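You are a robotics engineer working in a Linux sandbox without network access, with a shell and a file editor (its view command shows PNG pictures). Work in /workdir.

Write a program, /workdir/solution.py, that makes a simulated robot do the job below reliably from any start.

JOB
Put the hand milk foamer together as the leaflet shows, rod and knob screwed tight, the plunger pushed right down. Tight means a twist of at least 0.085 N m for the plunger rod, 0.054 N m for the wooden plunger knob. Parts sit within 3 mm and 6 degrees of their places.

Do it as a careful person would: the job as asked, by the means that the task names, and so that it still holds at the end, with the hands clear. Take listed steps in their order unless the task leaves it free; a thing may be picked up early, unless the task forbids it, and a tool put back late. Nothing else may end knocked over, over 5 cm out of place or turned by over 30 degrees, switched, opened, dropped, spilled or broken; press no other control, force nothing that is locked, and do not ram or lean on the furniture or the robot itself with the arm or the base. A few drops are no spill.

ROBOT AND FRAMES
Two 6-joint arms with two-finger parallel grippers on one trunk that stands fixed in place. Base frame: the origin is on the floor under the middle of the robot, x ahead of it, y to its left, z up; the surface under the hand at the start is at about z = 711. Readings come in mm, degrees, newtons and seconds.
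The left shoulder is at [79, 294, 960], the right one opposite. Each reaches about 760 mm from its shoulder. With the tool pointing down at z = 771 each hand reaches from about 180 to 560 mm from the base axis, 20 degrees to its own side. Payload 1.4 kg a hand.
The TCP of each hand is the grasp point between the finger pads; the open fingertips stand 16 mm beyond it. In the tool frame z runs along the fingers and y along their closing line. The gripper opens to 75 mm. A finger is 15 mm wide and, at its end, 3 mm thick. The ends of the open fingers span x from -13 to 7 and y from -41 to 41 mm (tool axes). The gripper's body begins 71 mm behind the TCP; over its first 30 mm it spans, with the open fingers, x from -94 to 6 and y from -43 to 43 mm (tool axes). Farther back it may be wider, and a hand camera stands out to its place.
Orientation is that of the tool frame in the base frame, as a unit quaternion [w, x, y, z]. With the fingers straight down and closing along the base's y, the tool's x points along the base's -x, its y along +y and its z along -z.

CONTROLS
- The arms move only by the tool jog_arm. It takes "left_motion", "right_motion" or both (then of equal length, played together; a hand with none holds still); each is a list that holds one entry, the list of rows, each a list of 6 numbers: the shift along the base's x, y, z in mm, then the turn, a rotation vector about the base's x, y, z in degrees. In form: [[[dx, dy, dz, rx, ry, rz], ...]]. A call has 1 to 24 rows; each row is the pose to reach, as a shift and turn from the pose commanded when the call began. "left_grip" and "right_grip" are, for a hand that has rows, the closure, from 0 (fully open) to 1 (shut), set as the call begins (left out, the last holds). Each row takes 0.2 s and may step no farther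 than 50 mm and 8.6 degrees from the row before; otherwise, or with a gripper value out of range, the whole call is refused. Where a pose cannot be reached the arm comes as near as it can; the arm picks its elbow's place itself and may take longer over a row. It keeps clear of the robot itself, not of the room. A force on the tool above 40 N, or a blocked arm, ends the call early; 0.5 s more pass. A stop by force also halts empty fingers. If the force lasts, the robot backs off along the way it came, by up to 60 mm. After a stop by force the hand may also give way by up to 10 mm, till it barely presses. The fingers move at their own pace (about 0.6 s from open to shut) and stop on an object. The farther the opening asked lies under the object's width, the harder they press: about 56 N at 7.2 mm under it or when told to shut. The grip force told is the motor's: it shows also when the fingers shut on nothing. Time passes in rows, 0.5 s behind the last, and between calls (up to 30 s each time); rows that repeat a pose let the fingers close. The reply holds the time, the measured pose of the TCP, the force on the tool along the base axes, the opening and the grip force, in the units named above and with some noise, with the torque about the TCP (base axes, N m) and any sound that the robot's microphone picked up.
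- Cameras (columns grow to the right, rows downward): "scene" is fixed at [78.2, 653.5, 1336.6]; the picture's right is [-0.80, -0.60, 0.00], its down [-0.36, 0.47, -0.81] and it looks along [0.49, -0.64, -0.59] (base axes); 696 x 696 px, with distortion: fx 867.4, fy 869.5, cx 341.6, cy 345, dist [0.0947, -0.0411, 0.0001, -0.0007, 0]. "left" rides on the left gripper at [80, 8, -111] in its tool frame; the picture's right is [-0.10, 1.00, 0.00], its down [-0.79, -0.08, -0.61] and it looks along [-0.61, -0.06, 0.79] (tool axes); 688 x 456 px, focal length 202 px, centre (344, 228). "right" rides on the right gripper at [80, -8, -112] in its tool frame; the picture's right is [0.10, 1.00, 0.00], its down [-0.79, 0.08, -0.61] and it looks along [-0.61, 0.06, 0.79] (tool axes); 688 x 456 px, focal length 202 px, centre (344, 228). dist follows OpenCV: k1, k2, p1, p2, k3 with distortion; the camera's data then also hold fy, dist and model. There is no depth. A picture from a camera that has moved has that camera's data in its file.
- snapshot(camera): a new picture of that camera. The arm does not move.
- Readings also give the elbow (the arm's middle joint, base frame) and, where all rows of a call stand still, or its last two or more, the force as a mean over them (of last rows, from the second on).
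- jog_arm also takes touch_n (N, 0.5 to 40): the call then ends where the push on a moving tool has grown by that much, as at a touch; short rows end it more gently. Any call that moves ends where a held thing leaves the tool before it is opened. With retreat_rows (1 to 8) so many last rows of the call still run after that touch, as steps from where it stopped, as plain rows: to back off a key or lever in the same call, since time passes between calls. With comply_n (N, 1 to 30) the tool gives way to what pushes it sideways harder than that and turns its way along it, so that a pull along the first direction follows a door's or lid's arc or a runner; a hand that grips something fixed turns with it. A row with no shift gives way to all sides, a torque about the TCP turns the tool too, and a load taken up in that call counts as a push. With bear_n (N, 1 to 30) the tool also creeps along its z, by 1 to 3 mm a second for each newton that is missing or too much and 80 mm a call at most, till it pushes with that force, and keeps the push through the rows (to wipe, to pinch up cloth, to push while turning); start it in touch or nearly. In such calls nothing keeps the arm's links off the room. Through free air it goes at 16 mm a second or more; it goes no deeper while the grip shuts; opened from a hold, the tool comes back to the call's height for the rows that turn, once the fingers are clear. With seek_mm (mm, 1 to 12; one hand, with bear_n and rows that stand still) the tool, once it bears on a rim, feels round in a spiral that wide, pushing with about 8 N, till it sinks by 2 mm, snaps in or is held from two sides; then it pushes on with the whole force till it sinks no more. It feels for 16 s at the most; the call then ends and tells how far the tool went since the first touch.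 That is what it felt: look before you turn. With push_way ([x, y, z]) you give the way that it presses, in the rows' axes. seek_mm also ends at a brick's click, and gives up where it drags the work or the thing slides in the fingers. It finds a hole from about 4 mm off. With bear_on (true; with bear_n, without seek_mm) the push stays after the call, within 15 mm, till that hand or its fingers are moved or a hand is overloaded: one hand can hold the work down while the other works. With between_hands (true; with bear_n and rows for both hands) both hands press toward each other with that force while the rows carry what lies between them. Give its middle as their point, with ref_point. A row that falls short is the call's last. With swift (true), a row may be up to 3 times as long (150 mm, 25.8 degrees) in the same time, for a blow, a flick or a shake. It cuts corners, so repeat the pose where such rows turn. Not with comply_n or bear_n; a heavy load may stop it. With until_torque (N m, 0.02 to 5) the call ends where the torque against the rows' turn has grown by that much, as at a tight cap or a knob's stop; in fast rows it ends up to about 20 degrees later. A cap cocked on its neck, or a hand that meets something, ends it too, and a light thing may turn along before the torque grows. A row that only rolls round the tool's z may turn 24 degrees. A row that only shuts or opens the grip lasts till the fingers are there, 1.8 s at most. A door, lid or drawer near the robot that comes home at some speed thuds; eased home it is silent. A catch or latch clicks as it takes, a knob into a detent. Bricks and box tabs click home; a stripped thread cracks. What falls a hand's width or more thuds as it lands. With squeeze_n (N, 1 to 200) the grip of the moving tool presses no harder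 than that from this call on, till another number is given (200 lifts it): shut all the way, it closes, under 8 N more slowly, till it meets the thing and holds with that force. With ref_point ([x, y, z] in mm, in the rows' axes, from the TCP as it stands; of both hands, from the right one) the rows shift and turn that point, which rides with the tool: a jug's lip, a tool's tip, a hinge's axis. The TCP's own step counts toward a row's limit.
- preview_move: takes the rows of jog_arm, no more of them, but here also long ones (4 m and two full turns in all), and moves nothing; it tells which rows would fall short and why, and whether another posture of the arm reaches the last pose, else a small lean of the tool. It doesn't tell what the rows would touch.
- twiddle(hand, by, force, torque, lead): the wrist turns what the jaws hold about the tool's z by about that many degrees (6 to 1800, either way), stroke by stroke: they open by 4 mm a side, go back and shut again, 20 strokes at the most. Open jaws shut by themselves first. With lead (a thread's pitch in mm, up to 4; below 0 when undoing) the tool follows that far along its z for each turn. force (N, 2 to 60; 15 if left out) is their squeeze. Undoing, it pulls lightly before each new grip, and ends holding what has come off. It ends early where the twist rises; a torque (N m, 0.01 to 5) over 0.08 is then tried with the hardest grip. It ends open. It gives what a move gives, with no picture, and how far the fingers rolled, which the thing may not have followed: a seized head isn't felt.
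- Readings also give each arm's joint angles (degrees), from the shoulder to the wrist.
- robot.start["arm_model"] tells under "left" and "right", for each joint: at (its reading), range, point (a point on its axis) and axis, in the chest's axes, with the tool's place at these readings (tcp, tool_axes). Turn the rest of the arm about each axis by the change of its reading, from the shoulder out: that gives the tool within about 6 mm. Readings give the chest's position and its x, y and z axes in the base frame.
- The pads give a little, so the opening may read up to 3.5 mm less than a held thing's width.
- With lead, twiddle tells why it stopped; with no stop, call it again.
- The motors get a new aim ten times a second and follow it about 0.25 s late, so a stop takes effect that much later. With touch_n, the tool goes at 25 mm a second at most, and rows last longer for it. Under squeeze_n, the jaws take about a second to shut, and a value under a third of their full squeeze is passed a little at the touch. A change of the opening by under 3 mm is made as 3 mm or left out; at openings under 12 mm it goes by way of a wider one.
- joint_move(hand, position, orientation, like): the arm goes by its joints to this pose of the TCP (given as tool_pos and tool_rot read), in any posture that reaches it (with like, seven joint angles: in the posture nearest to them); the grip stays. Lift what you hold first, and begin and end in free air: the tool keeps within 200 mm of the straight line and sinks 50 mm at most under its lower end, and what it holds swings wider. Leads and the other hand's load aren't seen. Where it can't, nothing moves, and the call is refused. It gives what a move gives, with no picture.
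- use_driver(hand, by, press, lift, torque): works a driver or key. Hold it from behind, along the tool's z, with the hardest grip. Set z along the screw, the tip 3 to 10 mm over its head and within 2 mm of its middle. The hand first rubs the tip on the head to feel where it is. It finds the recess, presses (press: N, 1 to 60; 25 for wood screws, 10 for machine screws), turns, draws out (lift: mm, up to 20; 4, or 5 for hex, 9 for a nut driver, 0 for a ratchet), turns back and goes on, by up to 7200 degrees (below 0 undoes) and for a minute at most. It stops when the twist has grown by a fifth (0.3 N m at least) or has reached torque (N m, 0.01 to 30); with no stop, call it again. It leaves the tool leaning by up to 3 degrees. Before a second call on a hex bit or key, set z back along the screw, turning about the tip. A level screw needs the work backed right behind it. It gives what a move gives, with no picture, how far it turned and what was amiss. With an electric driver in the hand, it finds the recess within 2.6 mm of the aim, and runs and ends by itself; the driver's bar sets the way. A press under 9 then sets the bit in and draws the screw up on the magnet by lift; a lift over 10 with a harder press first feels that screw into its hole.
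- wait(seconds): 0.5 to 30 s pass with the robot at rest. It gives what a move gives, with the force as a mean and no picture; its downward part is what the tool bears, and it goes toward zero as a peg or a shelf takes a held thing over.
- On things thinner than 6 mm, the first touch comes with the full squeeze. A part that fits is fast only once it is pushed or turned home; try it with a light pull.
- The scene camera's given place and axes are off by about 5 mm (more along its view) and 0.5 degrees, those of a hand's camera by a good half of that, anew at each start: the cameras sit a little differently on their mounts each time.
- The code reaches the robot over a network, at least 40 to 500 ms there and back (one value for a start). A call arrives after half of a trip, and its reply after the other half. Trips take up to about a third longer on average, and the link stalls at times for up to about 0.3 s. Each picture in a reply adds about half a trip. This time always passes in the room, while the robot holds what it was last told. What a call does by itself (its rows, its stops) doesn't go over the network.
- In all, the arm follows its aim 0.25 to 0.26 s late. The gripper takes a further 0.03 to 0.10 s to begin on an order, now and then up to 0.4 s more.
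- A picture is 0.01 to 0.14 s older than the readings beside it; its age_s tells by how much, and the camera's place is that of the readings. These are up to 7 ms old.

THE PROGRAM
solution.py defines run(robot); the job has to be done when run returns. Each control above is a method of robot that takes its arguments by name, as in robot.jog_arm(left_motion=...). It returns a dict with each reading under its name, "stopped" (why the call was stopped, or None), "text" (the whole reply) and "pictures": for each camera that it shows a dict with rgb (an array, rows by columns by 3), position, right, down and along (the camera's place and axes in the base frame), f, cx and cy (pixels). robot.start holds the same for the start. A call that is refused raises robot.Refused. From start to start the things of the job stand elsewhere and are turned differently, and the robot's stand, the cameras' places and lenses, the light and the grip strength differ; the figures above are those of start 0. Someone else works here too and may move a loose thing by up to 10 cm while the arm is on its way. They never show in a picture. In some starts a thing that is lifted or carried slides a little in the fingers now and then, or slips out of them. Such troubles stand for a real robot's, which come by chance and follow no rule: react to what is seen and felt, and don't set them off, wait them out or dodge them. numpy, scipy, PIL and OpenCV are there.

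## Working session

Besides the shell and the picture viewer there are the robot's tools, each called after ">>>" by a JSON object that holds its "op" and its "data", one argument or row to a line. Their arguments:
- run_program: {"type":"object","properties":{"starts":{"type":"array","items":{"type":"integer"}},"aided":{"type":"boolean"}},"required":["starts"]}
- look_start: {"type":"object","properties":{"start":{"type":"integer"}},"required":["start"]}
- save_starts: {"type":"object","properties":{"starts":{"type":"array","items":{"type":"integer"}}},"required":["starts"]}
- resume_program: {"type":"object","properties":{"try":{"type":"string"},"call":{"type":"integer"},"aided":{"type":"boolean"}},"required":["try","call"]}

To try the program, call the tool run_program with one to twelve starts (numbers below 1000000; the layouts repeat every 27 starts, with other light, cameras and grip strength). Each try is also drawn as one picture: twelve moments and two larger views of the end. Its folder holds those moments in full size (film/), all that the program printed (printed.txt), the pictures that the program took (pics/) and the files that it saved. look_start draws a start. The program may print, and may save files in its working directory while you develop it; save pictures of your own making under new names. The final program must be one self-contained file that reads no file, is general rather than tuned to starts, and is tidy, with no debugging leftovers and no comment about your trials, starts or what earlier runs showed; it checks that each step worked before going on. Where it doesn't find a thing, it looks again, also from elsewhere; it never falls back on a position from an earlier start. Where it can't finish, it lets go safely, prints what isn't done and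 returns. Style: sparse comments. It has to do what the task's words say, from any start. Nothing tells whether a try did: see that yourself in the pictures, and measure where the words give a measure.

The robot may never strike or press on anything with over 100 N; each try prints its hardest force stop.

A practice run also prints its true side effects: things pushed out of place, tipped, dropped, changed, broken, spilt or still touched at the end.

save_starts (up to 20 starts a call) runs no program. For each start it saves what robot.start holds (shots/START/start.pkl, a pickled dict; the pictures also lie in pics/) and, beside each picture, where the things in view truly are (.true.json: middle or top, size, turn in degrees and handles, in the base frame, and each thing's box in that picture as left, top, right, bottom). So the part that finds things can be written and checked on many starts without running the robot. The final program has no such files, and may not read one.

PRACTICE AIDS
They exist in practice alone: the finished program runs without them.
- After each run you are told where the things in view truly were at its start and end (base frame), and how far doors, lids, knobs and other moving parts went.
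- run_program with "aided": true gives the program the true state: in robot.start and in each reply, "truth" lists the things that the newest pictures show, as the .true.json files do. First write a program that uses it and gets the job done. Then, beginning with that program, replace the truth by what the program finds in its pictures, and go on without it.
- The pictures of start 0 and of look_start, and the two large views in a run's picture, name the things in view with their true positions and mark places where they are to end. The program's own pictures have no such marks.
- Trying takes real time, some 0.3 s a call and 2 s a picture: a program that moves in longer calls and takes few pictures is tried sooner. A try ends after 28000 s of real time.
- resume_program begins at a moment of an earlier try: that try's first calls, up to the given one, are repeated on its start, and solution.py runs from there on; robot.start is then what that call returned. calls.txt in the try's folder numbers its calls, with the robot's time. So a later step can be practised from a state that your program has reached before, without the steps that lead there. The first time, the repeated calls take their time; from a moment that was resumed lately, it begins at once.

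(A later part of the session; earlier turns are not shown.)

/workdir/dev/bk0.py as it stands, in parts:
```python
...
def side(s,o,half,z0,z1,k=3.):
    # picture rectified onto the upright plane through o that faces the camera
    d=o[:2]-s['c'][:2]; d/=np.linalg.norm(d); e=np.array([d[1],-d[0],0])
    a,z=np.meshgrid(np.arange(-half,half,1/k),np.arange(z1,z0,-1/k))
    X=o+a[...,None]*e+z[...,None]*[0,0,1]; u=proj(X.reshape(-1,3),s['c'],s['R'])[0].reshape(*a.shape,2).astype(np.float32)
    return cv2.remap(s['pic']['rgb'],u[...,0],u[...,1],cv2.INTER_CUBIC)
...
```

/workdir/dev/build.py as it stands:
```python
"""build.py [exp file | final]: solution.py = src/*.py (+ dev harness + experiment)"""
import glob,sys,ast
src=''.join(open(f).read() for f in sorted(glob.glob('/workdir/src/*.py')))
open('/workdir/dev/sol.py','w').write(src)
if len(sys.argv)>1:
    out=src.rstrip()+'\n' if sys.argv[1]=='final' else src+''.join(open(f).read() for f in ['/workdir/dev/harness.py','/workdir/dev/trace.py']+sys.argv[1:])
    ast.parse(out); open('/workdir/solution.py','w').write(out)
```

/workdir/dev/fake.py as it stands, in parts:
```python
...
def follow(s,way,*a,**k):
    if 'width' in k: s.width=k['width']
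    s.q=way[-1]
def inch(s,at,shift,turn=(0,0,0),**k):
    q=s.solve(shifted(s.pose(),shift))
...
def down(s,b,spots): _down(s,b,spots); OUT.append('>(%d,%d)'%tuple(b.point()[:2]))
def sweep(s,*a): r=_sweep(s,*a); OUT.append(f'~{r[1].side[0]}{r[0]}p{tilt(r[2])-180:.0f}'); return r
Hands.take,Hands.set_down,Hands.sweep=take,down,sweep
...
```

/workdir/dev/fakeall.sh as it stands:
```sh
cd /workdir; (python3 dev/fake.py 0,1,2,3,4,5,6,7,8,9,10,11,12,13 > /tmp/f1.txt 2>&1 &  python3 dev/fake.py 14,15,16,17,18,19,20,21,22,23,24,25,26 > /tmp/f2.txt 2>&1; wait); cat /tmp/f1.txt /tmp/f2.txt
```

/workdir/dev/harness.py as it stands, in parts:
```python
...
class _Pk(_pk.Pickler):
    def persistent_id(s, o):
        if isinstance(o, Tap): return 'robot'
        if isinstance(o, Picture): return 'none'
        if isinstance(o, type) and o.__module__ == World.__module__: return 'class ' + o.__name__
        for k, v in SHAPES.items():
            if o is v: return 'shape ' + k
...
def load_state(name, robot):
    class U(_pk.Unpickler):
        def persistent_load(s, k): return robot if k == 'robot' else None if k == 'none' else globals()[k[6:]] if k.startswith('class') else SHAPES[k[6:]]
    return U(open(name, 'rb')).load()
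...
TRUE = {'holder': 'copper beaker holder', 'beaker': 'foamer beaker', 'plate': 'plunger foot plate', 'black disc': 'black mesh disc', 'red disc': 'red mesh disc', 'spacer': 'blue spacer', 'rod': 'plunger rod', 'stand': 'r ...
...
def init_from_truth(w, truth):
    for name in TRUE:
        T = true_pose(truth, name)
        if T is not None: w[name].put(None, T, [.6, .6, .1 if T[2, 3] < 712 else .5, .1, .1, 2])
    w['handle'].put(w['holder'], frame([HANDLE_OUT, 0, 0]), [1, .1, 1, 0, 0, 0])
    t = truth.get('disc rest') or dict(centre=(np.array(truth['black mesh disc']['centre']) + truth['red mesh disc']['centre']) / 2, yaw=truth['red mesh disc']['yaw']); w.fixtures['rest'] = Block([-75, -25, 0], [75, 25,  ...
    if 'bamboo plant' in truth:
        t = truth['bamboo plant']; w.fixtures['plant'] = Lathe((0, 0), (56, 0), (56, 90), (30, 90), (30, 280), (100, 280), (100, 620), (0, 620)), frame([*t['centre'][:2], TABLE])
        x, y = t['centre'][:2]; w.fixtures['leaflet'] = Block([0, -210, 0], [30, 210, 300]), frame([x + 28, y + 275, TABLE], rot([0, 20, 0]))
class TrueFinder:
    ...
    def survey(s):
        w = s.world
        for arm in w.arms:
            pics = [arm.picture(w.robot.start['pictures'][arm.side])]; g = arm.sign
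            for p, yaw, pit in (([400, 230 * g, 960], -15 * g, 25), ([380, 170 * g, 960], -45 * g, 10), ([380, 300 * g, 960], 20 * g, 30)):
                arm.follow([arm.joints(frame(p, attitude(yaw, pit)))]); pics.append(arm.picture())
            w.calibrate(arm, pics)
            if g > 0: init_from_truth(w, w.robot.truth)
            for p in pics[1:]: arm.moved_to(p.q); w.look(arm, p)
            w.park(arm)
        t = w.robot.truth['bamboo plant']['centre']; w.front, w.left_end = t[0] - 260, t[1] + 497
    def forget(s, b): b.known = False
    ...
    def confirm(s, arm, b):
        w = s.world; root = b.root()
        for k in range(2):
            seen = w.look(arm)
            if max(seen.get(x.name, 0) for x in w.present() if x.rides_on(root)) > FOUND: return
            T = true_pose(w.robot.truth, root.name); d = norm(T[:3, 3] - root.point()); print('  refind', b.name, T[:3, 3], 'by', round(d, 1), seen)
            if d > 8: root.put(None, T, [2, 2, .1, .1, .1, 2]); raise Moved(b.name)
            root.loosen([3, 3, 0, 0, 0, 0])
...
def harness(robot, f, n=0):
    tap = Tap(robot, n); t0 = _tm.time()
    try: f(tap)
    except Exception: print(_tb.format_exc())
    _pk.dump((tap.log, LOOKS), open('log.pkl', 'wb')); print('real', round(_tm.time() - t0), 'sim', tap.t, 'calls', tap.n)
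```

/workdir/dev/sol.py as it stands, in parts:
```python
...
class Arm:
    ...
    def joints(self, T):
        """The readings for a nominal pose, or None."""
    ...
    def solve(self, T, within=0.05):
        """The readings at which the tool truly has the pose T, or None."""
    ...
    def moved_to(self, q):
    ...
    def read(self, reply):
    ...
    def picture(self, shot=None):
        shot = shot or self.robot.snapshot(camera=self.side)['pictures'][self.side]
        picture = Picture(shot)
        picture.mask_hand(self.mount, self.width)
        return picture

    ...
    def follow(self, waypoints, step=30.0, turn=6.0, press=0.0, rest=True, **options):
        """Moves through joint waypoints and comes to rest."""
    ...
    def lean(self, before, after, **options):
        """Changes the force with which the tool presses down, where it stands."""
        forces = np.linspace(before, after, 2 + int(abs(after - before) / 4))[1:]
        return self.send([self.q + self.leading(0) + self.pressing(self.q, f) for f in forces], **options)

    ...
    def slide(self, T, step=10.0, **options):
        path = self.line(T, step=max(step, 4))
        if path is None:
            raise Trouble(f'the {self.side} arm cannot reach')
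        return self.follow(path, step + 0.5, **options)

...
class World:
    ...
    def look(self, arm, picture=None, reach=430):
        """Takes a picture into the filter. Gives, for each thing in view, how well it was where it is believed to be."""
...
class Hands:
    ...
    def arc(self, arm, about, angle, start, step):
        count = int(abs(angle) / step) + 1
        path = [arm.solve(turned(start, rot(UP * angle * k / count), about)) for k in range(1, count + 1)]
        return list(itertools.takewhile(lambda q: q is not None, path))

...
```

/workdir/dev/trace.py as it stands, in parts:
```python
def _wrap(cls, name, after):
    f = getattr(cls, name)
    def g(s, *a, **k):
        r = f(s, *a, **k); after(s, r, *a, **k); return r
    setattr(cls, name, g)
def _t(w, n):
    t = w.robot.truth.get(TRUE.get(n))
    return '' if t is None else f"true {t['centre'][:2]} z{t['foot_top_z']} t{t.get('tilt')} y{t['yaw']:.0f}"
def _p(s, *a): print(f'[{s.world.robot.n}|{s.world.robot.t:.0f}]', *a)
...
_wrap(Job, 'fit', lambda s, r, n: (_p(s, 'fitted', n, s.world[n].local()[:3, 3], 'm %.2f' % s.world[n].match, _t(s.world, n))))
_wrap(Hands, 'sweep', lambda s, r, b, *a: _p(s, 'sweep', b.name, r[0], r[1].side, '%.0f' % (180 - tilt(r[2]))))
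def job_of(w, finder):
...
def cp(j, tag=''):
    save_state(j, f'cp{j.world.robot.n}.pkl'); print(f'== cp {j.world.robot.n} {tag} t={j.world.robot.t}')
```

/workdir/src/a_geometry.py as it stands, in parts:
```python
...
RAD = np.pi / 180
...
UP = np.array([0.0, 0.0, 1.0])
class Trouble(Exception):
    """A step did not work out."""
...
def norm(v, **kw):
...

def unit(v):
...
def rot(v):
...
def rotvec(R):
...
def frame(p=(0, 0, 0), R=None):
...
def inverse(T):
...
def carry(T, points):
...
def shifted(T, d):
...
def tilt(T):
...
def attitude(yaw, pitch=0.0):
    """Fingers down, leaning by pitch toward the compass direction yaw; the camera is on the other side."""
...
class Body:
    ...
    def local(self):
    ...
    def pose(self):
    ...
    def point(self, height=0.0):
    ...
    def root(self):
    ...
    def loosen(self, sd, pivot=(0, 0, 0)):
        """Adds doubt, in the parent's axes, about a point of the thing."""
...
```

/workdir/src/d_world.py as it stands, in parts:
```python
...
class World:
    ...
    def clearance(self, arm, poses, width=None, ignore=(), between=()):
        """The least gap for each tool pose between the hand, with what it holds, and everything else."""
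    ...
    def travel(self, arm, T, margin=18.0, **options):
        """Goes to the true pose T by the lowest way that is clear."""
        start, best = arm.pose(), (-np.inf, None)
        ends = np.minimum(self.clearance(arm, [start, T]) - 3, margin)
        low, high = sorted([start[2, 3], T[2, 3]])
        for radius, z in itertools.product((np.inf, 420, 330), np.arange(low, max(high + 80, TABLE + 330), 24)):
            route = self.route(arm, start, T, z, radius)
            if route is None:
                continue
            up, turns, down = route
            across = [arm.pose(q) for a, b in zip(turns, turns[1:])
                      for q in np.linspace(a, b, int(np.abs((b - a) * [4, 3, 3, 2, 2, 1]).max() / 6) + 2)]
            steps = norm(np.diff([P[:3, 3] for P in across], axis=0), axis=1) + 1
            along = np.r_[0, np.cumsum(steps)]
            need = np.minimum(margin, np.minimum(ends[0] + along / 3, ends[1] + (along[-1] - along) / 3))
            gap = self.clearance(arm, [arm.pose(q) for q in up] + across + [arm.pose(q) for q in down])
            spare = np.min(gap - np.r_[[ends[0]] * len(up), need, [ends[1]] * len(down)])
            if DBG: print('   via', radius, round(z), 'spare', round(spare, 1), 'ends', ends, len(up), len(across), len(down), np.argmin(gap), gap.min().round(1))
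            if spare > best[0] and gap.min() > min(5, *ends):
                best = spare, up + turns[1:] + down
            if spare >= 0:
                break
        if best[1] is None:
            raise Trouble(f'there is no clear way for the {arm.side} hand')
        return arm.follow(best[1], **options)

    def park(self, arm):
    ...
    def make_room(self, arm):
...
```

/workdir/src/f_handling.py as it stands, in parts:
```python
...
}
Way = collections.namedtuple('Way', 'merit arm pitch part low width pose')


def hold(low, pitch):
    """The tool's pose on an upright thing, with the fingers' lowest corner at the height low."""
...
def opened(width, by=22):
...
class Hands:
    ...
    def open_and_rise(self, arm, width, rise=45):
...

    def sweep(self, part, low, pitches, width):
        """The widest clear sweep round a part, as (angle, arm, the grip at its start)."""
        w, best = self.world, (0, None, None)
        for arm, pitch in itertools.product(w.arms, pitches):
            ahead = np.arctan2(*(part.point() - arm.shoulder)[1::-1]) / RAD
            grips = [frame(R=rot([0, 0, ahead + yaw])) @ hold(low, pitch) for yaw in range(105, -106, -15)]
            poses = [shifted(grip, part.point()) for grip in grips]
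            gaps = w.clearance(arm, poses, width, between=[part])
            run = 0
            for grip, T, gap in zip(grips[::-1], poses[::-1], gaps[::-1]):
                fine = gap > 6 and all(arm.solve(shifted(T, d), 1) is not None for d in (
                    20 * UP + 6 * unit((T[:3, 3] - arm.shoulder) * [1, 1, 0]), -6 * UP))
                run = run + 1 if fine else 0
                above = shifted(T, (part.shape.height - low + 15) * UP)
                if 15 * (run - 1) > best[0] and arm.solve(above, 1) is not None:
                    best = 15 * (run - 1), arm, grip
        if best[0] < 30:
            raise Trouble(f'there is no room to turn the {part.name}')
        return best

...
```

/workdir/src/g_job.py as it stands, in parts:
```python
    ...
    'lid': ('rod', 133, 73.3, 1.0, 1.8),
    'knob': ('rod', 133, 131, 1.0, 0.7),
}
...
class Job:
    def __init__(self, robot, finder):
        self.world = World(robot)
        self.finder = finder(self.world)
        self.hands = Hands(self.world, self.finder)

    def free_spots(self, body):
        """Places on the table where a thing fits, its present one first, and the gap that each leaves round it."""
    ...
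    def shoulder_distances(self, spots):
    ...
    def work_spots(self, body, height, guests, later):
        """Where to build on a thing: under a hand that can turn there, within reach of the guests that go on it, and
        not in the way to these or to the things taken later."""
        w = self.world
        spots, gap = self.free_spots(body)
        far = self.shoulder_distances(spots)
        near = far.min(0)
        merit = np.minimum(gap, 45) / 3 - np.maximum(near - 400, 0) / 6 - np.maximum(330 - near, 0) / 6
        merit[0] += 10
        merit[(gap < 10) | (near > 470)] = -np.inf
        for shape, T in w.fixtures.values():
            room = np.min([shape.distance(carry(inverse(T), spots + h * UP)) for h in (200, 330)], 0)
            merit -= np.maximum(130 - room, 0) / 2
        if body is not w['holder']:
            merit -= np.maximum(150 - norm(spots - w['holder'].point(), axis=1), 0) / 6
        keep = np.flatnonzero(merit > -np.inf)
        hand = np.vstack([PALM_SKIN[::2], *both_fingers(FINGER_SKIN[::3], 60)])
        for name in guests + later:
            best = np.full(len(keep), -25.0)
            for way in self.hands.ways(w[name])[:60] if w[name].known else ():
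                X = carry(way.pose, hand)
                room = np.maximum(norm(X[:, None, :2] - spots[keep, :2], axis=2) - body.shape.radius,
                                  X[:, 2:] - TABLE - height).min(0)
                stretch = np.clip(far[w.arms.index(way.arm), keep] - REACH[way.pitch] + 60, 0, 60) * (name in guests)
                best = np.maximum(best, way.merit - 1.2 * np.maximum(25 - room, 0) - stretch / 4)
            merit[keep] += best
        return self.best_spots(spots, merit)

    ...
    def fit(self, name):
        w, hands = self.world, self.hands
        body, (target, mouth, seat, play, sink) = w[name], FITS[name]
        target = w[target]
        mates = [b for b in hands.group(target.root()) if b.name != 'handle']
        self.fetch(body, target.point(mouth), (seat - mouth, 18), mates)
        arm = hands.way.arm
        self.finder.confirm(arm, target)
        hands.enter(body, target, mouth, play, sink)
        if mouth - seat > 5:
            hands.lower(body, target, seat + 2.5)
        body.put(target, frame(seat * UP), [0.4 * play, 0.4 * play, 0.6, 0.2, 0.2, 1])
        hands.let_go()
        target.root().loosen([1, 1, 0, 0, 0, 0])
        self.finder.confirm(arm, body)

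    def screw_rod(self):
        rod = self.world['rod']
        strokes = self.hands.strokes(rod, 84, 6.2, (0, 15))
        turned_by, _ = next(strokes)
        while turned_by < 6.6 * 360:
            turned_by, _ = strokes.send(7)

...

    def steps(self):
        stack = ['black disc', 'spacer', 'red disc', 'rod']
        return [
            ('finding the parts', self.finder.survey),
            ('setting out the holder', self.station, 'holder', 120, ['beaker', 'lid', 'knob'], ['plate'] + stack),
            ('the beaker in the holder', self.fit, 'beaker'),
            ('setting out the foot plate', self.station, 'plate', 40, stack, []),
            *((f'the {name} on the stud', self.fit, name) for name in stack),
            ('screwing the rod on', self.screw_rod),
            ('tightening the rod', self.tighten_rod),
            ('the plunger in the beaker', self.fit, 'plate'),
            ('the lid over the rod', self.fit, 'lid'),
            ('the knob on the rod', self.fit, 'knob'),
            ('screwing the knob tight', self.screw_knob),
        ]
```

>>> {"op": "resume_program", "data": {
  "try": "026_start8",
  "call": 551,
  "aided": true
}}

```text
start 8: the program ran to its end; ended at 1210 s after 141 calls; force stops 0; side effects: none; picture: runs/027_start8/film.png
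truly, at the start (base frame, mm): copper beaker holder middle [520.0, 152.0, 758.0], turned -153.0 degrees; foamer beaker middle [501.0, 298.0, 768.0], turned -171.0 degrees; plunger foot plate middle [407.0, 156.0, 729.0], turned -41.0 degrees; black mesh disc middle [383.0, 54.0, 735.0], turned -80.0 degrees; blue spacer middle [469.0, 58.0, 716.0], turned 48.0 degrees; red mesh disc middle [400.0, -37.0, 735.0], turned -80.0 degrees; copper foamer lid middle [391.0, 293.0, 724.0], turned 114.0 degrees; plunger rod middle [475.0, -7.0, 783.0], turned -82.0 degrees; wooden plunger knob middle [386.0, -133.0, 723.0], turned 153.0 degrees; disc rest middle [391.0, 9.0, 726.0], turned -80.0 degrees; pebble middle [524.0, -142.0, 798.0], turned 42.0 degrees; pebble middle [538.0, -100.0, 797.0], turned -4.0 degrees; bamboo plant middle [580.0, -137.0, 1018.0], turned -80.0 degrees; rod stand middle [475.0, -7.0, 722.0], turned -82.0 degrees; pebble middle [538.0, -160.0, 797.0], turned -70.0 degrees; pebble middle [560.0, -93.0, 798.0], turned -12.0 degrees
truly, at the end (base frame, mm): copper beaker holder middle [344.0, 196.0, 758.0], turned -136.0 degrees; foamer beaker middle [357.0, 207.0, 774.0], turned 179.0 degrees; red mesh disc middle [357.0, 206.0, 747.0], turned 55.0 degrees; copper foamer lid middle [357.0, 207.0, 836.0], turned 115.0 degrees; plunger rod middle [357.0, 207.0, 816.0], turned -4.0 degrees; wooden plunger knob middle [357.0, 207.0, 887.0], turned 46.0 degrees; disc rest middle [391.0, 9.0, 726.0], turned -80.0 degrees; rod stand middle [471.0, -5.0, 722.0], turned -83.0 degrees; leaflet middle [704.0, 138.0, 844.0], turned -90.0 degrees; pebble middle [538.0, -100.0, 797.0], turned -4.0 degrees; pebble middle [560.0, -93.0, 798.0], turned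 -12.0 degrees; bamboo plant middle [580.0, -137.0, 1018.0], turned -80.0 degrees; pebble middle [582.0, -100.0, 798.0], turned -73.0 degrees; pebble middle [582.0, -160.0, 798.0], turned -47.0 degrees; pebble middle [596.0, -119.0, 797.0], turned 15.0 degrees; pebble middle [596.0, -142.0, 798.0], turned 54.0 degrees
 130.4 knob [356.0, 207.0] y-21 z[879.0, 904.0]  | rod [356.0, 207.0] y152 z[750.0, 883.0]  | beaker [356.0, 208.0] y-177 z[716.0, 831.0]  | holder [344.0, 196.0] y-136 z[711.0, 806.0]  1035.5
== cp 592  t=1035.5
1 420 -0.01 z 129.8 knob [356.0, 207.0] y130 z[879.0, 904.0]  | rod [356.0, 207.0] y152 z[750.0, 883.0]  | beaker [356.0, 208.0] y-177 z[716.0, 831.0]  | holder [344.0, 196.0] y-136 z[711.0, 806.0]  1053.1
== cp 602  t=1053.1
2 630 0.00 z 129.6 knob [355.0, 207.0] y-79 z[878.0, 903.0]  | rod [355.0, 207.0] y151 z[750.0, 883.0]  | beaker [356.0, 208.0] y-177 z[716.0, 831.0]  | holder [344.0, 196.0] y-136 z[711.0, 806.0]  1070.5
== cp 612  t=1070.5
3 840 0.02 z 129.1 knob [355.0, 207.0] y71 z[878.0, 903.0]  | rod [355.0, 207.0] y151 z[750.0, 883.0]  | beaker [356.0, 208.0] y-177 z[716.0, 831.0]  | holder [344.0, 196.0] y-136 z[711.0, 806.0]  1088.2
== cp 622  t=1088.2
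4 1050 0.04 z 128.3 knob [355.0, 207.0] y-138 z[877.0, 902.0]  | rod [355.0, 207.0] y150 z[750.0, 883.0]  | beaker [356.0, 208.0] y-177 z[716.0, 831.0]  | holder [344.0, 196.0] y-136 z[711.0, 806.0]  1105.4
== cp 632  t=1105.4
5 1260 0.05 z 127.9 knob [356.0, 207.0] y13 z[877.0, 902.0]  | rod [356.0, 207.0] y150 z[750.0, 883.0]  | beaker [356.0, 208.0] y-177 z[716.0, 831.0]  | holder [344.0, 196.0] y-136 z[711.0, 806.0]  1123.1
== cp 642  t=1123.1
6 1470 -0.01 z 127.5 knob [355.0, 208.0] y163 z[876.0, 901.0]  | rod [355.0, 208.0] y149 z[750.0, 883.0]  | beaker [356.0, 208.0] y-177 z[716.0, 831.0]  | holder [344.0, 196.0] y-136 z[711.0, 806.0]  1140.2
== cp 652  t=1140.2
7 1680 0.03 z 127.5 knob [355.0, 208.0] y-46 z[876.0, 901.0]  | rod [355.0, 208.0] y149 z[750.0, 883.0]  | beaker [356.0, 208.0] y-177 z[716.0, 831.0]  | holder [344.0, 196.0] y-136 z[711.0, 806.0]  1157.3
== cp 662  t=1157.3
8 1890 0.00 z 127.0 knob [356.0, 207.0] y104 z[876.0, 901.0]  | rod [356.0, 207.0] y148 z[750.0, 883.0]  | beaker [356.0, 208.0] y-177 z[716.0, 831.0]  | holder [344.0, 196.0] y-136 z[711.0, 806.0]  1174.8
== cp 672  t=1174.8
9 2100 0.04 z 126.2 knob [355.0, 207.0] y-105 z[875.0, 900.0]  | rod [355.0, 207.0] y147 z[750.0, 883.0]  | beaker [356.0, 208.0] y-177 z[716.0, 831.0]  | holder [344.0, 196.0] y-136 z[711.0, 806.0]  1192.4
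== cp 682  t=1192.4
10 2310 0.08 z 126.1 knob [357.0, 207.0] y46 z[875.0, 900.0]  | rod [357.0, 207.0] y-4 z[750.0, 883.0]  | beaker [357.0, 207.0] y179 z[716.0, 831.0]  | holder [344.0, 196.0] y-136 z[711.0, 806.0]  1209.8
== cp 692  t=1209.8
real 660 sim 1209.8 calls 692
```

```bash
cd /workdir; head -c 1500 runs/027_start8/printed.txt | cut -c1-220; cat > dev/x16.py <<'EOF'
def exp(robot):
    j=load_state('/workdir/runs/027_start8/cp692.pkl',robot); w=j.world; H=j.hands; K=w['knob']; L=w.left; gape=46.7
    grip=shifted(L.pose(),-K.point())
    for F in (4,8,11,14,17,20,25):
        w.look(L); L.slide(shifted(grip,K.point()),6); L.grip(0,squeeze_n=200)
        axis=carry(L.pose(),carry(inverse(L.pose()),K.point(13))*[1,0,1]); L.lean(0,F); out=[L.torque[2]]; path=H.arc(L,axis,-88,L.pose(),5.5)
        for i in range(0,len(path),4): L.follow(path[i:i+4],turn=8,press=F,rest=False); out.append(L.torque[2])
        f=L.force; L.lean(F,0); L.grip(gape); L.follow(H.arc(L,axis,88,L.pose(),14),turn=16,swift=True); K.root().loosen([2,2,0,0,0,0]); w.look(L)
        t=robot.truth; y={n:t[TRUE[n]]['yaw'] for n in ('knob','rod','beaker','holder')}
        print(F,f,np.array(out),y,'rel',(y['knob']-y['rod'])%360,t[TRUE['knob']]['foot_top_z'])
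def run(robot): harness(robot,exp,692)
EOF
python3 dev/build.py dev/x16.py
```

```text
[568|994] took knob knob left 30 w 25.8 local [ 7.85 -0.08 23.42] tilt 1.0 m 1.00
[570|999] brought knob [357.6  205.8  902.56] local [ 7.72 -0.06 23.56] tilt 0.8 w 25.8 true [356.0, 206.0] z[903.0, 928.0] t1 y-171
[576|1005]    watch knob [ -0.95   1.82 130.25] F [-0.3 -0.6  1.8] m 1.00 0.62 true [356.0, 208.0] z[880.0, 905.0] t0 y-172 | true [356.0, 208.0] z[750.0, 883.0] t0 y153
[579|1009] fitted knob [  0.58   0.43 131.3 ] m 0.98 true [356.0, 207.0] z[880.0, 905.0] t0 y-172
== cp 579 knob on t=1009.2
[579|1009] sweep knob 210 left 0
0 210 0.03 z 130.4 knob [356.0, 207.0] y-21 z[879.0, 904.0]  | rod [356.0, 207.0] y152 z[750.0, 883.0]  | beaker [356.0, 208.0] y-177 z[716.0, 831.0]  | holder [344.0, 196.0] y-136 z[711.0, 806.0]  1035.5
== cp 592  t=1035.5
1 420 -0.01 z 129.8 knob [356.0, 207.0] y130 z[879.0, 904.0]  | rod [356.0, 207.0] y152 z[750.0, 883.0]  | beaker [356.0, 208.0] y-177 z[716.0, 831.0]  | holder [344.0, 196.0] y-136 z[711.0, 806.0]  1053.1
== cp 602  t=1053.1
2 630 0.00 z 129.6 knob [355.0, 207.0] y-79 z[878.0, 903.0]  | rod [355.0, 207.0] y151 z[750.0, 883.0]  | beaker [356.0, 208.0] y-177 z[716.0, 831.0]  | holder [344.0, 196.0] y-136 z[711.0, 806.0]  1070.5
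== cp 612  t=1070.5
3 840 0.02 z 129.1 knob [355.0, 207.0] y71 z[878.0, 903.0]  | rod [355.0, 207.0] y151 z[750.0, 883.0]  | beaker [356.0, 208.0] y-177 z[716.0, 831.0]  | holder [344.0, 196.0] y-136 z[711.0, 806.0]  1088.2
== cp 622  t=1088.2
4 1050 0.04 z 128.3 knob [355.0, 207.0] y-138 z[877.0, 90
```

>>> {"op": "resume_program", "data": {
  "try": "027_start8",
  "call": 692,
  "aided": true
}}

```text
start 8: the program ran to its end; ended at 1334 s after 91 calls; force stops 0; side effects: none; picture: runs/028_start8/film.png
truly, at the start (base frame, mm): copper beaker holder middle [520.0, 152.0, 758.0], turned -153.0 degrees; foamer beaker middle [501.0, 298.0, 768.0], turned -171.0 degrees; plunger foot plate middle [407.0, 156.0, 729.0], turned -41.0 degrees; black mesh disc middle [383.0, 54.0, 735.0], turned -80.0 degrees; blue spacer middle [469.0, 58.0, 716.0], turned 48.0 degrees; red mesh disc middle [400.0, -37.0, 735.0], turned -80.0 degrees; copper foamer lid middle [391.0, 293.0, 724.0], turned 114.0 degrees; plunger rod middle [475.0, -7.0, 783.0], turned -82.0 degrees; wooden plunger knob middle [386.0, -133.0, 723.0], turned 153.0 degrees; disc rest middle [391.0, 9.0, 726.0], turned -80.0 degrees; pebble middle [524.0, -142.0, 798.0], turned 42.0 degrees; pebble middle [538.0, -100.0, 797.0], turned -4.0 degrees; bamboo plant middle [580.0, -137.0, 1018.0], turned -80.0 degrees; rod stand middle [475.0, -7.0, 722.0], turned -82.0 degrees; pebble middle [538.0, -160.0, 797.0], turned -70.0 degrees; pebble middle [560.0, -93.0, 798.0], turned -12.0 degrees
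truly, at the end (base frame, mm): copper beaker holder middle [344.0, 196.0, 758.0], turned -137.0 degrees; foamer beaker middle [358.0, 209.0, 774.0], turned 164.0 degrees; black mesh disc middle [359.0, 209.0, 732.0], turned -72.0 degrees; red mesh disc middle [359.0, 209.0, 747.0], turned -168.0 degrees; copper foamer lid middle [358.0, 208.0, 836.0], turned 101.0 degrees; plunger rod middle [358.0, 209.0, 816.0], turned 129.0 degrees; wooden plunger knob middle [358.0, 209.0, 887.0], turned 165.0 degrees; disc rest middle [391.0, 9.0, 726.0], turned -80.0 degrees; rod stand middle [471.0, -5.0, 722.0], turned -83.0 degrees; leaflet middle [704.0, 138.0, 844.0], turned -90.0 degrees; pebble middle [538.0, -100.0, 797.0], turned -4.0 degrees; pebble middle [560.0, -93.0, 798.0], turned -12.0 degrees; pebble middle [582.0, -100.0, 798.0], turned -73.0 degrees; bamboo plant middle [580.0, -137.0, 1018.0], turned -80.0 degrees; pebble middle [582.0, -160.0, 798.0], turned -47.0 degrees; pebble middle [596.0, -119.0, 797.0], turned 15.0 degrees
4 [ 0.6 -0.4  4. ] [0.01 0.06 0.05 0.05 0.05 0.03] {'knob': -42.0, 'rod': -91.0, 'beaker': 178.0, 'holder': -136.0} rel 49.0 [875.0, 900.0]
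8 [-0.6 -0.3  7.3] [0.   0.15 0.07 0.06 0.1  0.06] {'knob': -129.0, 'rod': -177.0, 'beaker': 178.0, 'holder': -136.0} rel 48.0 [875.0, 900.0]
11 [ 0.   0.1 12.7] [-0.03  0.12  0.06  0.15  0.13  0.15] {'knob': 144.0, 'rod': 102.0, 'beaker': 174.0, 'holder': -136.0} rel 42.0 [875.0, 900.0]
14 [ 0.7  0.1 13.6] [0.01 0.09 0.08 0.14 0.11 0.1 ] {'knob': 57.0, 'rod': 21.0, 'beaker': 173.0, 'holder': -137.0} rel 36.0 [875.0, 900.0]
17 [ 0.9  0.3 16.1] [0.   0.15 0.12 0.11 0.08 0.09] {'knob': -30.0, 'rod': -66.0, 'beaker': 173.0, 'holder': -137.0} rel 36.0 [875.0, 900.0]
20 [ 1.   0.6 19.5] [0.03 0.21 0.2  0.2  0.11 0.12] {'knob': -116.0, 'rod': -152.0, 'beaker': 169.0, 'holder': -137.0} rel 36.0 [875.0, 900.0]
25 [ 0.1 -0.5 23.8] [0.   0.24 0.18 0.17 0.15 0.17] {'knob': 165.0, 'rod': 129.0, 'beaker': 164.0, 'holder': -137.0} rel 36.0 [875.0, 900.0]
real 372 sim 1333.7 calls 783
```

```bash
cd /workdir
cat > dev/x17.py <<'EOF'
def exp(robot):
    w=load_state('/workdir/runs/025_start8/cp430.pkl',robot); H=Hands(w,TrueFinder(w)); K=w['rod']; L=w.left; gape=34
    grip=shifted(L.pose(),-K.point())
    for F,ang in ((30,-60),(33,-60),(33,-60),(33,70),(14,-70),(20,-60),(26,-60),(30,-60)):
        w.look(L); L.slide(shifted(grip,K.point()),6)
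        if ang>0: L.follow(H.arc(L,K.point(),-ang,L.pose(),14),turn=16,swift=True); w.look(L)
        L.grip(0,squeeze_n=200); z0=L.pose()[2,3]
        axis=carry(L.pose(),carry(inverse(L.pose()),K.point(20))*[1,0,1]); L.lean(0,F); out=[L.torque[2]]; path=H.arc(L,axis,ang,L.pose(),4)
        for i in range(0,len(path),3): L.follow(path[i:i+3],turn=8,press=F,rest=False); out.append(L.torque[2])
        f=L.force; dz=L.pose()[2,3]-z0; L.lean(F,0); L.grip(gape)
        if ang<0: L.follow(H.arc(L,axis,-ang,L.pose(),14),turn=16,swift=True)
        K.root().loosen([3,3,0,0,0,0]); w.look(L)
        t=robot.truth; y={n:t[TRUE[n]]['yaw'] for n in ('rod','plate','red disc')}
        print(F,len(path),f,'dz %.1f'%dz,np.array(out),y,'rel',(y['rod']-y['plate']+180)%360-180)
def run(robot): harness(robot,exp,430)
EOF
python3 dev/build.py dev/x17.py
```

```text
(no output)
```

>>> {"op": "resume_program", "data": {
  "try": "025_start8",
  "call": 430,
  "aided": true
}}

```text
start 8: the program ran to its end; ended at 943 s after 104 calls; force stops 0; side effects: none; picture: runs/029_start8/film.png
truly, at the start (base frame, mm): copper beaker holder middle [520.0, 152.0, 758.0], turned -153.0 degrees; foamer beaker middle [501.0, 298.0, 768.0], turned -171.0 degrees; plunger foot plate middle [407.0, 156.0, 729.0], turned -41.0 degrees; black mesh disc middle [383.0, 54.0, 735.0], turned -80.0 degrees; blue spacer middle [469.0, 58.0, 716.0], turned 48.0 degrees; red mesh disc middle [400.0, -37.0, 735.0], turned -80.0 degrees; copper foamer lid middle [391.0, 293.0, 724.0], turned 114.0 degrees; plunger rod middle [475.0, -7.0, 783.0], turned -82.0 degrees; wooden plunger knob middle [386.0, -133.0, 723.0], turned 153.0 degrees; disc rest middle [391.0, 9.0,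 726.0], turned -80.0 degrees; pebble middle [524.0, -142.0, 798.0], turned 42.0 degrees; pebble middle [538.0, -100.0, 797.0], turned -4.0 degrees; bamboo plant middle [580.0, -137.0, 1018.0], turned -80.0 degrees; rod stand middle [475.0, -7.0, 722.0], turned -82.0 degrees; pebble middle [538.0, -160.0, 797.0], turned -70.0 degrees; pebble middle [560.0, -93.0, 798.0], turned -12.0 degrees
truly, at the end (base frame, mm): copper beaker holder middle [521.0, 152.0, 758.0], turned -152.0 degrees; foamer beaker middle [506.0, 302.0, 769.0], turned -167.0 degrees; plunger foot plate middle [454.0, 158.0, 729.0], turned 42.0 degrees; black mesh disc middle [453.0, 158.0, 722.0], turned 147.0 degrees; blue spacer middle [453.0, 158.0, 730.0], turned 97.0 degrees; red mesh disc middle [453.0, 158.0, 737.0], turned 49.0 degrees; copper foamer lid middle [391.0, 293.0, 724.0], turned 114.0 degrees; plunger rod middle [454.0, 158.0, 806.0], turned -18.0 degrees; wooden plunger knob middle [386.0, -133.0, 723.0], turned 153.0 degrees; disc rest middle [391.0, 9.0, 726.0], turned -80.0 degrees; rod stand middle [471.0, -5.0, 722.0], turned -83.0 degrees; leaflet middle [704.0, 138.0, 844.0], turned -90.0 degrees; pebble middle [538.0, -100.0, 797.0], turned -4.0 degrees; pebble middle [560.0, -93.0, 798.0], turned -12.0 degrees; pebble middle [582.0, -100.0, 798.0], turned -73.0 degrees; pebble middle [596.0, -119.0, 797.0], turned 15.0 degrees
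30 13 [ 1.4  1.3 30.2] dz -2.3 [0.04 0.2  0.29 0.21 0.27 0.15] {'rod': 116.0, 'plate': 167.0, 'red disc': 178.0} rel -51.0
33 12 [-0.5 -0.2 31.4] dz -6.7 [0.08 0.2  0.18 0.26 0.19] {'rod': 91.0, 'plate': 145.0, 'red disc': 154.0} rel -54.0
33 12 [-1.9  2.  32.9] dz -5.6 [0.05 0.35 0.23 0.16 0.34] {'rod': 59.0, 'plate': 116.0, 'red disc': 124.0} rel -57.0
33 15 [ 2.1  1.9 29.9] dz -8.7 [ 0.   -0.14 -0.15 -0.21 -0.1  -0.21] {'rod': 90.0, 'plate': 144.0, 'red disc': 153.0} rel -54.0
14 10 [-1.9  0.2 14.9] dz -1.0 [0.05 0.16 0.08 0.11 0.1 ] {'rod': 54.0, 'plate': 109.0, 'red disc': 118.0} rel -55.0
20 10 [-0.2  1.2 19.1] dz -1.2 [0.   0.13 0.18 0.16 0.13] {'rod': 21.0, 'plate': 77.0, 'red disc': 85.0} rel -56.0
26 9 [-0.5  1.8 26.2] dz -2.0 [0.03 0.14 0.14 0.11] {'rod': 6.0, 'plate': 63.0, 'red disc': 71.0} rel -57.0
30 9 [ 0.4  2.7 30.5] dz -2.6 [0.04 0.3  0.21 0.16] {'rod': -18.0, 'plate': 42.0, 'red disc': 49.0} rel -60.0
real 206 sim 942.9 calls 534
```

```bash
cd /workdir; python3 - <<'EOF'
p='/workdir/src/f_handling.py'; s=open(p).read()
a=s.index("    def sweep(self")
s=s[:a]+'''    def sweep(self, part, low, width, pitches):
        """The widest clear sweep of a hand round a part that it grips at the height low, or None."""
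        w, best = self.world, None
        for arm, pitch in itertools.product(w.arms, pitches):
            ahead = np.arctan2(*(part.point() - arm.shoulder)[1::-1]) / RAD
            grips = [frame(R=rot([0, 0, ahead + yaw])) @ hold(low, pitch) for yaw in range(-105, 106, 10)]
            poses = [shifted(grip, part.point()) for grip in grips]
            outward, angle = unit((part.point() - arm.shoulder) * [1, 1, 0]), -10
            for grip, T, gap in zip(grips, poses, w.clearance(arm, poses, opened(width), between=[part])):
                fine = gap > 10 and all(arm.solve(shifted(T, d), 1) is not None for d in (8 * outward, -6 * UP))
                angle = angle + 10 if fine else -10
                above = shifted(T, (part.shape.height - low + 15) * UP)
                if angle > (best.angle if best else 20) and arm.solve(above, 1) is not None:
                    best = Sweep(angle, arm, part, low, width, grip)
        return best

    def go_round(self, sweep):
        self.world.make_room(sweep.arm)
        self.world.travel(sweep.arm, shifted(sweep.grip, sweep.part.point() + 18 * UP), width=opened(sweep.width))
        self.finder.confirm(sweep.arm, sweep.part)

    def stroke(self, sweep, press, angle):
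        """Turns a part clockwise while pressing it down, and swings back open. Gives the twist that it met."""
        arm, part, angle = sweep.arm, sweep.part, min(angle, sweep.angle)
        arm.slide(shifted(sweep.grip, part.point()), 6)
        arm.grip(0, squeeze_n=200)
        if not -4.5 < arm.width - sweep.width < 2.5:
            self.open_and_rise(arm, opened(sweep.width))
            raise Trouble(f'the fingers missed the {part.name}')
        start, swift, twists = arm.pose(), angle > 100, []
        axis = carry(start, carry(inverse(start), part.point(sweep.low + 8)) * [1, 0, 1])
        path = self.arc(arm, axis, -angle, start, 11 if swift else 4)
        arm.lean(0, press)
        for piece in np.array_split(path, 1 if swift else 3) if len(path) > 2 else ():
            arm.follow(piece, turn=13, press=press, rest=False, swift=swift)
            twists.append(arm.torque[2])
        arm.lean(press, 0)
        arm.grip(opened(sweep.width))
        back = rotvec(start[:3, :3] @ arm.pose()[:3, :3].T)[2] % 360
        if twists and back < 300:
            arm.follow(self.arc(arm, axis, back, arm.pose(), 14) or [arm.q], turn=16, swift=True)
        part.root().loosen([2.5, 2.5, 0, 0, 0, 0])
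        part.loosen([0, 0, 0.7, 0, 0, 0])
        self.finder.confirm(arm, part)
        if not twists:
            raise Trouble(f'the {part.name} is out of reach')
        return np.mean(twists[-2:])


'''
s=s.replace("Way = collections.namedtuple('Way', 'merit arm pitch part low width pose')\n","Way = collections.namedtuple('Way', 'merit arm pitch part low width pose')\nSweep = collections.namedtuple('Sweep', 'angle arm part low width grip')\n")
open(p,'w').write(s)

p='/workdir/src/g_job.py'; s=open(p).read()
a=s.index("    def screw_rod(self"); b=s.index("    def steps(self")
s=s[:a]+'''    def run_down(self, name, low, width):
        """Spins a part down its thread, and leaves the hand round it."""
        sweep = self.hands.sweep(self.world[name], low, width, (0, 15))
        if sweep is None:
            raise Trouble(f'there is no room to turn the {name}')
        self.hands.go_round(sweep)
        while self.to_turn[name] > 0:
            angle = max(self.to_turn[name], 110)
            self.hands.stroke(sweep, 7, angle)
            self.to_turn[name] -= min(angle, sweep.angle)
        return sweep

    def tighten(self, sweep, press, twist):
        """Turns a part, pressed down, till what it is screwed to slips on its base; that slip limits the twist."""
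        met = 0
        for _ in range(6):
            met += self.hands.stroke(sweep, press, 70) > twist
            if met == 2:
                return
        self.to_turn[sweep.part.name] = 720
        raise Trouble(f'the {sweep.part.name} is not tight')

    def screw_rod(self):
        shaft = self.run_down('rod', 84, 6.2)
        foot = self.hands.sweep(shaft.part, 14, 14, (-20,))
        if foot:
            self.hands.go_round(foot)
            self.tighten(foot, 28, 0.125)
        else:
            self.tighten(shaft, 18, 0.08)
            self.knob_press = 24

    def screw_knob(self):
        self.tighten(self.run_down('knob', 5, 26.7), self.knob_press, 0.085)

    def leave(self):
        for arm in self.world.arms:
            self.world.park(arm)

    def attempt(self, step, *args):
        for _ in range(7):
            try:
                return step(*args)
            except (Trouble, self.world.robot.Refused) as error:
                trouble = error
                print('Trying again:', trouble)
        raise Trouble(str(trouble))

'''+s[b:]
s=s.replace('''            ('screwing the rod on', self.screw_rod),
            ('tightening the rod', self.tighten_rod),
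''','''            ('screwing the rod tight', self.screw_rod),
''')
s=s.replace('''            ('screwing the knob tight', self.screw_knob),
''','''            ('screwing the knob tight', self.screw_knob),
            ('taking the hands away', self.leave),
''')
s=s.replace('''        self.hands = Hands(self.world, self.finder)
''','''        self.hands = Hands(self.world, self.finder)
        self.to_turn, self.knob_press = {'rod': 2340, 'knob': 2200}, 18
''')
s=s.replace("('rod', 133, 131, 1.0, 0.7)","('rod', 133, 130, 1.0, 1.3)")
s=s.replace('''            merit -= np.maximum(150 - norm(spots - w['holder'].point(), axis=1), 0) / 6
''','''            merit -= np.maximum(150 - norm(spots - w['holder'].point(), axis=1), 0) / 6
            merit -= 14 * (self.shoulder_distances(w['holder'].point()[None])[far.argmin(0), 0] > 610)
''')
s=s.replace("merit[0] += 10","merit[0] += 12")
s=s.replace('''        mates = [b for b in hands.group''','''        if body.parent is target:
            return
        mates = [b for b in hands.group''')
open(p,'w').write(s)

p='/workdir/src/d_world.py'; s=open(p).read()
s=s.replace('''        return arm.follow(best[1], **options)
''','''        if arm.follow(best[1], **options)['stopped']:
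            raise Trouble(f'the {arm.side} hand was stopped on its way')
''')
open(p,'w').write(s)

p='/workdir/dev/fake.py'; s=open(p).read()
s=s.replace("    s.q=way[-1]\n","    s.q=way[-1]; return dict(stopped=None)\n")
s=s.replace("""OUT.append(f'~{r[1].side[0]}{r[0]}p{tilt(r[2])-180:.0f}'); return r""","""OUT.append(f'~{r[1].side[0]}{r[0]}p{180-tilt(r.grip):.0f}' if r else '~NONE'); return r""")
open(p,'w').write(s)
p='/workdir/dev/trace.py'; s=open(p).read()
s=s.replace("""_p(s, 'sweep', b.name, r[0], r[1].side, '%.0f' % (180 - tilt(r[2]))))""","""_p(s, 'sweep', b.name, r and (r[0], r[1].side, '%.0f' % (180 - tilt(r.grip)))))
def _rel(w, n):
    t = w.robot.truth; o = {'rod': 'plate', 'knob': 'rod'}[n]
    return (t[TRUE[n]]['yaw'] - t[TRUE[o]]['yaw']) % 360
_wrap(Hands, 'stroke', lambda s, r, sw, F, a: _p(s, '   stroke', sw.part.name, F, min(a, sw.angle), 'twist %.2f z %.1f m %.2f' % (r, sw.part.local()[2, 3], sw.part.match), 'rel', _rel(s.world, sw.part.name), _t(s.world, sw.part.name)))""")
open(p,'w').write(s)
EOF
cat > dev/xa.py <<'EOF'
def exp(robot, j=None, first=0):
    j = j or Job(robot, FINDER)
    for i, (label, step, *args) in list(enumerate(j.steps()))[first:]:
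        j.step = i; cp(j, f'{i} {label}')
        try: j.attempt(step, *args)
        except Trouble as e: print('FAILED', label, e); return
    print('ALL DONE')
FINDER = TrueFinder
def run(robot): harness(robot, exp)
EOF
sed -i 's/^LOOKS, SAVE_LOOKS, VERBOSE = .*/LOOKS, SAVE_LOOKS, VERBOSE = [], False, False/' dev/harness.py
python3 - <<'EOF'
p='/workdir/dev/harness.py'; s=open(p).read()
s=s.replace("""        t = w.robot.truth['bamboo plant']['centre']; w.front""","""        t = w.robot.truth['bamboo plant']['centre']; init_fixtures(w, w.robot.truth); w.front""")
s=s.replace("""    t = truth.get('disc rest') or""","""    init_fixtures(w, truth)
def init_fixtures(w, truth):
    t = truth.get('disc rest') or""")
s=s.replace("""            if g > 0: init_from_truth(w, w.robot.truth)
            for p in pics[1:]: arm.moved_to(p.q); w.look(arm, p)
            w.park(arm)""","""            if g > 0: init_from_truth(w, w.robot.truth)
            for p in pics[1:]: arm.moved_to(p.q); w.look(arm, p)
            arm.follow([arm.joints(frame([290, 380 * g, 960], attitude(0, 10)))])""")
s=s.replace("""        for arm in w.arms:
            pics = [arm.picture(w.robot.start['pictures'][arm.side])]; g = arm.sign
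""","""        a = w.right; a.follow([a.joints(frame([290, -380, 960], attitude(0, 10)))])
        for arm in w.arms:
            pics = [arm.picture(w.robot.start['pictures'][arm.side])]; g = arm.sign
""")
s=s.replace("if isinstance(o, type) and o.__module__ == World.__module__: return 'class ' + o.__name__","if isinstance(o, type) and globals().get(o.__name__) is o: return 'class ' + o.__name__")
open(p,'w').write(s)
EOF
bash dev/fakeall.sh | sed 's/ \[.*//' | grep -E "FAIL|Err|NONE|>.*>.*>" | cut -c1-230
```

```text
1 holH:R45/31 >(463,-337) bea:L30/-15 >(460,-33) bea:R15/34 pla:L15/35 >(456,54) bla:R30/28 spa:L15/35 red:R15/25 rod:R45/30 ~l200p15 ~l30p20 pla:R30/33 lid:L0/-13 >(460,1) lid:R15/35 kno:R0/17 ~r210p0
2 holH:R30/31 >(413,-337) bea:L15/-15 >(410,2) bea:R15/35 pla:R15/30 >(406,-234) bla:R0/31 spa:R0/34 red:R0/31 rod:R45/6 ~r210p0 ~r140p20 pla:R30/33 lid:R45/31 kno:R30/32 ~r210p0
4 holH:R45/31 >(463,-337) bea:L45/-17 >(555,-45) bea:R30/32 pla:L15/35 >(456,54) bla:L30/29 spa:L15/34 red:R30/27 rod:R45/25 ~l200p15 ~l30p20 pla:R30/33 lid:R45/31 kno:R0/27 ~r210p0
8 holH:L15/35 >(435,230) bea:L15/35 pla:L0/31 >(356,130) bla:L0/31 spa:L0/34 red:R15/29 rod:L30/33 ~l210p0 ~l60p20 FAIL screwing the rod tight: there is no clear way for the left hand
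9 holH:L30/33 >(413,0) bea:L30/32 pla:L45/25 >(406,-267) bla:R30/27 spa:R30/33 red:R0/31 rod:L45/-23 >(400,86) rod:R30/33 ~r210p0 ~r210p20 pla:R30/33 lid:L30/33 kno:R15/34 ~l170p15
10 holH:R45/31 >(399,-335) bea:L15/-14 >(515,52) bea:R30/32 pla:R15/34 >(356,-160) bla:R15/30 spa:L30/33 red:R0/32 rod:L45/31 ~r210p0 ~r210p20 pla:R30/33 lid:R45/31 kno:R15/35 FAIL the knob on the rod: there is no clear way for th
13 holH:R45/31 >(413,-337) bea:L30/-15 >(458,2) bea:R15/34 pla:L0/37 >(406,102) bla:L30/28 spa:L0/35 red:R30/26 rod:R30/33 ~l210p0 ~l70p20 pla:R30/33 lid:R45/31 kno:R15/34 ~r210p0
17 hol:L30/32 >(509,214) bea:L30/33 pla:L15/35 >(406,42) bla:R15/30 spa:L15/35 red:R15/29 rod:R45/27 ~l210p0 ~l50p20 pla:L30/33 lid:L15/33 kno:R0/-12 >(400,0) kno:L15/34 ~l180p15
18 holH:R15/34 >(363,80) bea:L15/35 bla:R0/31 spa:R15/30 red:R0/31 rod:R15/33 ~r210p0 ~r40p20 FAIL screwing the rod tight: there is no clear way for the right hand
20 holH:R45/28 >(413,-299) bea:L15/-14 >(529,112) bea:R45/30 pla:R15/33 >(406,-196) bla:R0/29 spa:R30/33 red:R0/31 rod:R30/33 ~r210p0 ~r150p20 pla:R30/33 lid:R45/31 kno:R15/33 ~r210p0
21 holH:R30/32 >(363,92) bea:L15/35 pla:L0/30 >(416,-55) bla:R0/31 spa:R0/36 red:R0/31 rod:R45/29 ~r210p0 ~NONE pla:L30/33 lid:L45/30 kno:R30/32 ~l210p0
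25 holH:R45/31 >(463,-297) bea:L45/-17 >(460,90) bea:R30/33 pla:L0/36 >(456,190) bla:L30/28 spa:L15/35 red:R45/26 rod:L45/29 ~l210p0 ~l60p20 pla:R45/30 lid:L0/-12 >(460,125) lid:R30/33 kno:R15/35 ~r210p0
26 holH:R45/11 >(463,-335) bea:L30/-15 >(555,88) bea:R45/30 bla:L30/28 spa:L30/33 red:L45/27 rod:L45/23 ~l200p15 ~l30p20 pla:R45/31 lid:L0/-12 >(460,75) lid:R30/33 kno:R15/33 ~r210p0
```

```bash
cd /workdir; python3 dev/fake.py 8,10 v 2>&1 | grep -E "via|FAIL" | cut -c1-120 | awk 'NR%3==1 || /FAIL/' | head -24
```

```text
   via inf 846 spare -0.5 ends [8.03 8.03] 1 3 1 2 10.9
   via inf 819 spare -16.8 ends [8.03 4.47] 1 23 2 18 -1.2
   via inf 891 spare -11.9 ends [8.03 4.47] 2 23 5 7 4.5
   via inf 963 spare -6.9 ends [8.03 4.47] 5 23 10 35 -2.4
   via 420 843 spare -14.1 ends [8.03 4.47] 1 23 3 18 -0.7
   via 420 915 spare -0.3 ends [8.03 4.47] 3 23 7 27 4.2
   via 330 795 spare -20.5 ends [8.03 4.47] 1 30 1 5 -2.5
   via 330 867 spare -19.0 ends [8.03 4.47] 1 30 4 5 -2.3
   via 330 939 spare -6.2 ends [8.03 4.47] 4 26 8 33 -1.7
8 holH:L15/35 >(435,230) bea:L15/35 pla:L0/31 >(356,130) bla:L0/31 spa:L0/34 red:R15/29 rod:L30/33 ~l210p0 ~l60p20 FAIL 
   via inf 778 spare -18.0 ends [14.11 18.  ] 1 22 1 4 0.0
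   via inf 850 spare -18.5 ends [14.11 18.  ] 1 19 4 3 -0.5
   via inf 922 spare -35.6 ends [14.11 18.  ] 1 23 8 22 -17.6
   via inf 994 spare -40.4 ends [14.11 18.  ] 5 24 11 28 -22.4
   via 420 802 spare -17.8 ends [14.11 18.  ] 1 21 2 4 0.2
   via 420 874 spare -22.5 ends [14.11 18.  ] 1 20 5 19 -4.5
   via 420 946 spare -40.4 ends [14.11 18.  ] 2 23 9 24 -22.4
   via 420 1018 spare -40.4 ends [14.11 18.  ] 6 24 13 29 -22.4
   via 330 826 spare -17.4 ends [14.11 18.  ] 1 25 3 5 0.6
   via 330 898 spare -31.7 ends [14.11 18.  ] 1 26 7 26 -13.7
   via 330 970 spare -40.4 ends [14.11 18.  ] 4 27 10 30 -22.4
10 holH:R45/31 >(399,-335) bea:L15/-14 >(515,52) bea:R30/32 pla:R15/34 >(356,-160) bla:R15/30 spa:L30/33 red:R0/32 rod:L
```

```bash
cd /workdir; ls runs/010_start10/pics | head -8; python3 - <<'EOF'
import cv2,numpy as np,glob,json
# draw height marks on the plant's axis in a few scene pictures
ims=[]
for s in (8,10,18,21):
    f=glob.glob(f'shots/{s}/pics/*scene.png')[0]; im=cv2.imread(f); c=json.load(open(f[:-4]+'.json')); t=json.load(open(f[:-4]+'.true.json')); t=t['things'] if isinstance(t,dict) else t
    p=[x for x in t if x['name']=='bamboo plant']
    if not p: continue
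    im=(255*(im/255.)**.6).astype(np.uint8); R=np.array([c['right'],c['down'],c['along']])
    for h in range(0,620,50):
        v=R@(np.r_[p[0]['centre'][:2],711+h]-c['position']); u=(int(v[0]/v[2]*c['f']+c['cx']),int(v[1]/v[2]*c['f']+c['cy'])); cv2.putText(im,f'-{h}',u,0,.4,(0,0,255))
    ims.append(im[:400,200:550]); print(s,p[0]['centre'],p[0]['yaw'])
cv2.imwrite('view/a.png',np.hstack(ims))
EOF
```

```text
000_left.json
000_left.png
000_right.json
000_right.png
000_scene.json
000_scene.png
002_left.json
002_left.png
8 [580.0, -137.0, 1018.0] -80.0
10 [580.0, -187.0, 1018.0] -80.0
18 [580.0, -287.0, 1018.0] -80.0
21 [580.0, -287.0, 1018.0] -80.0
```

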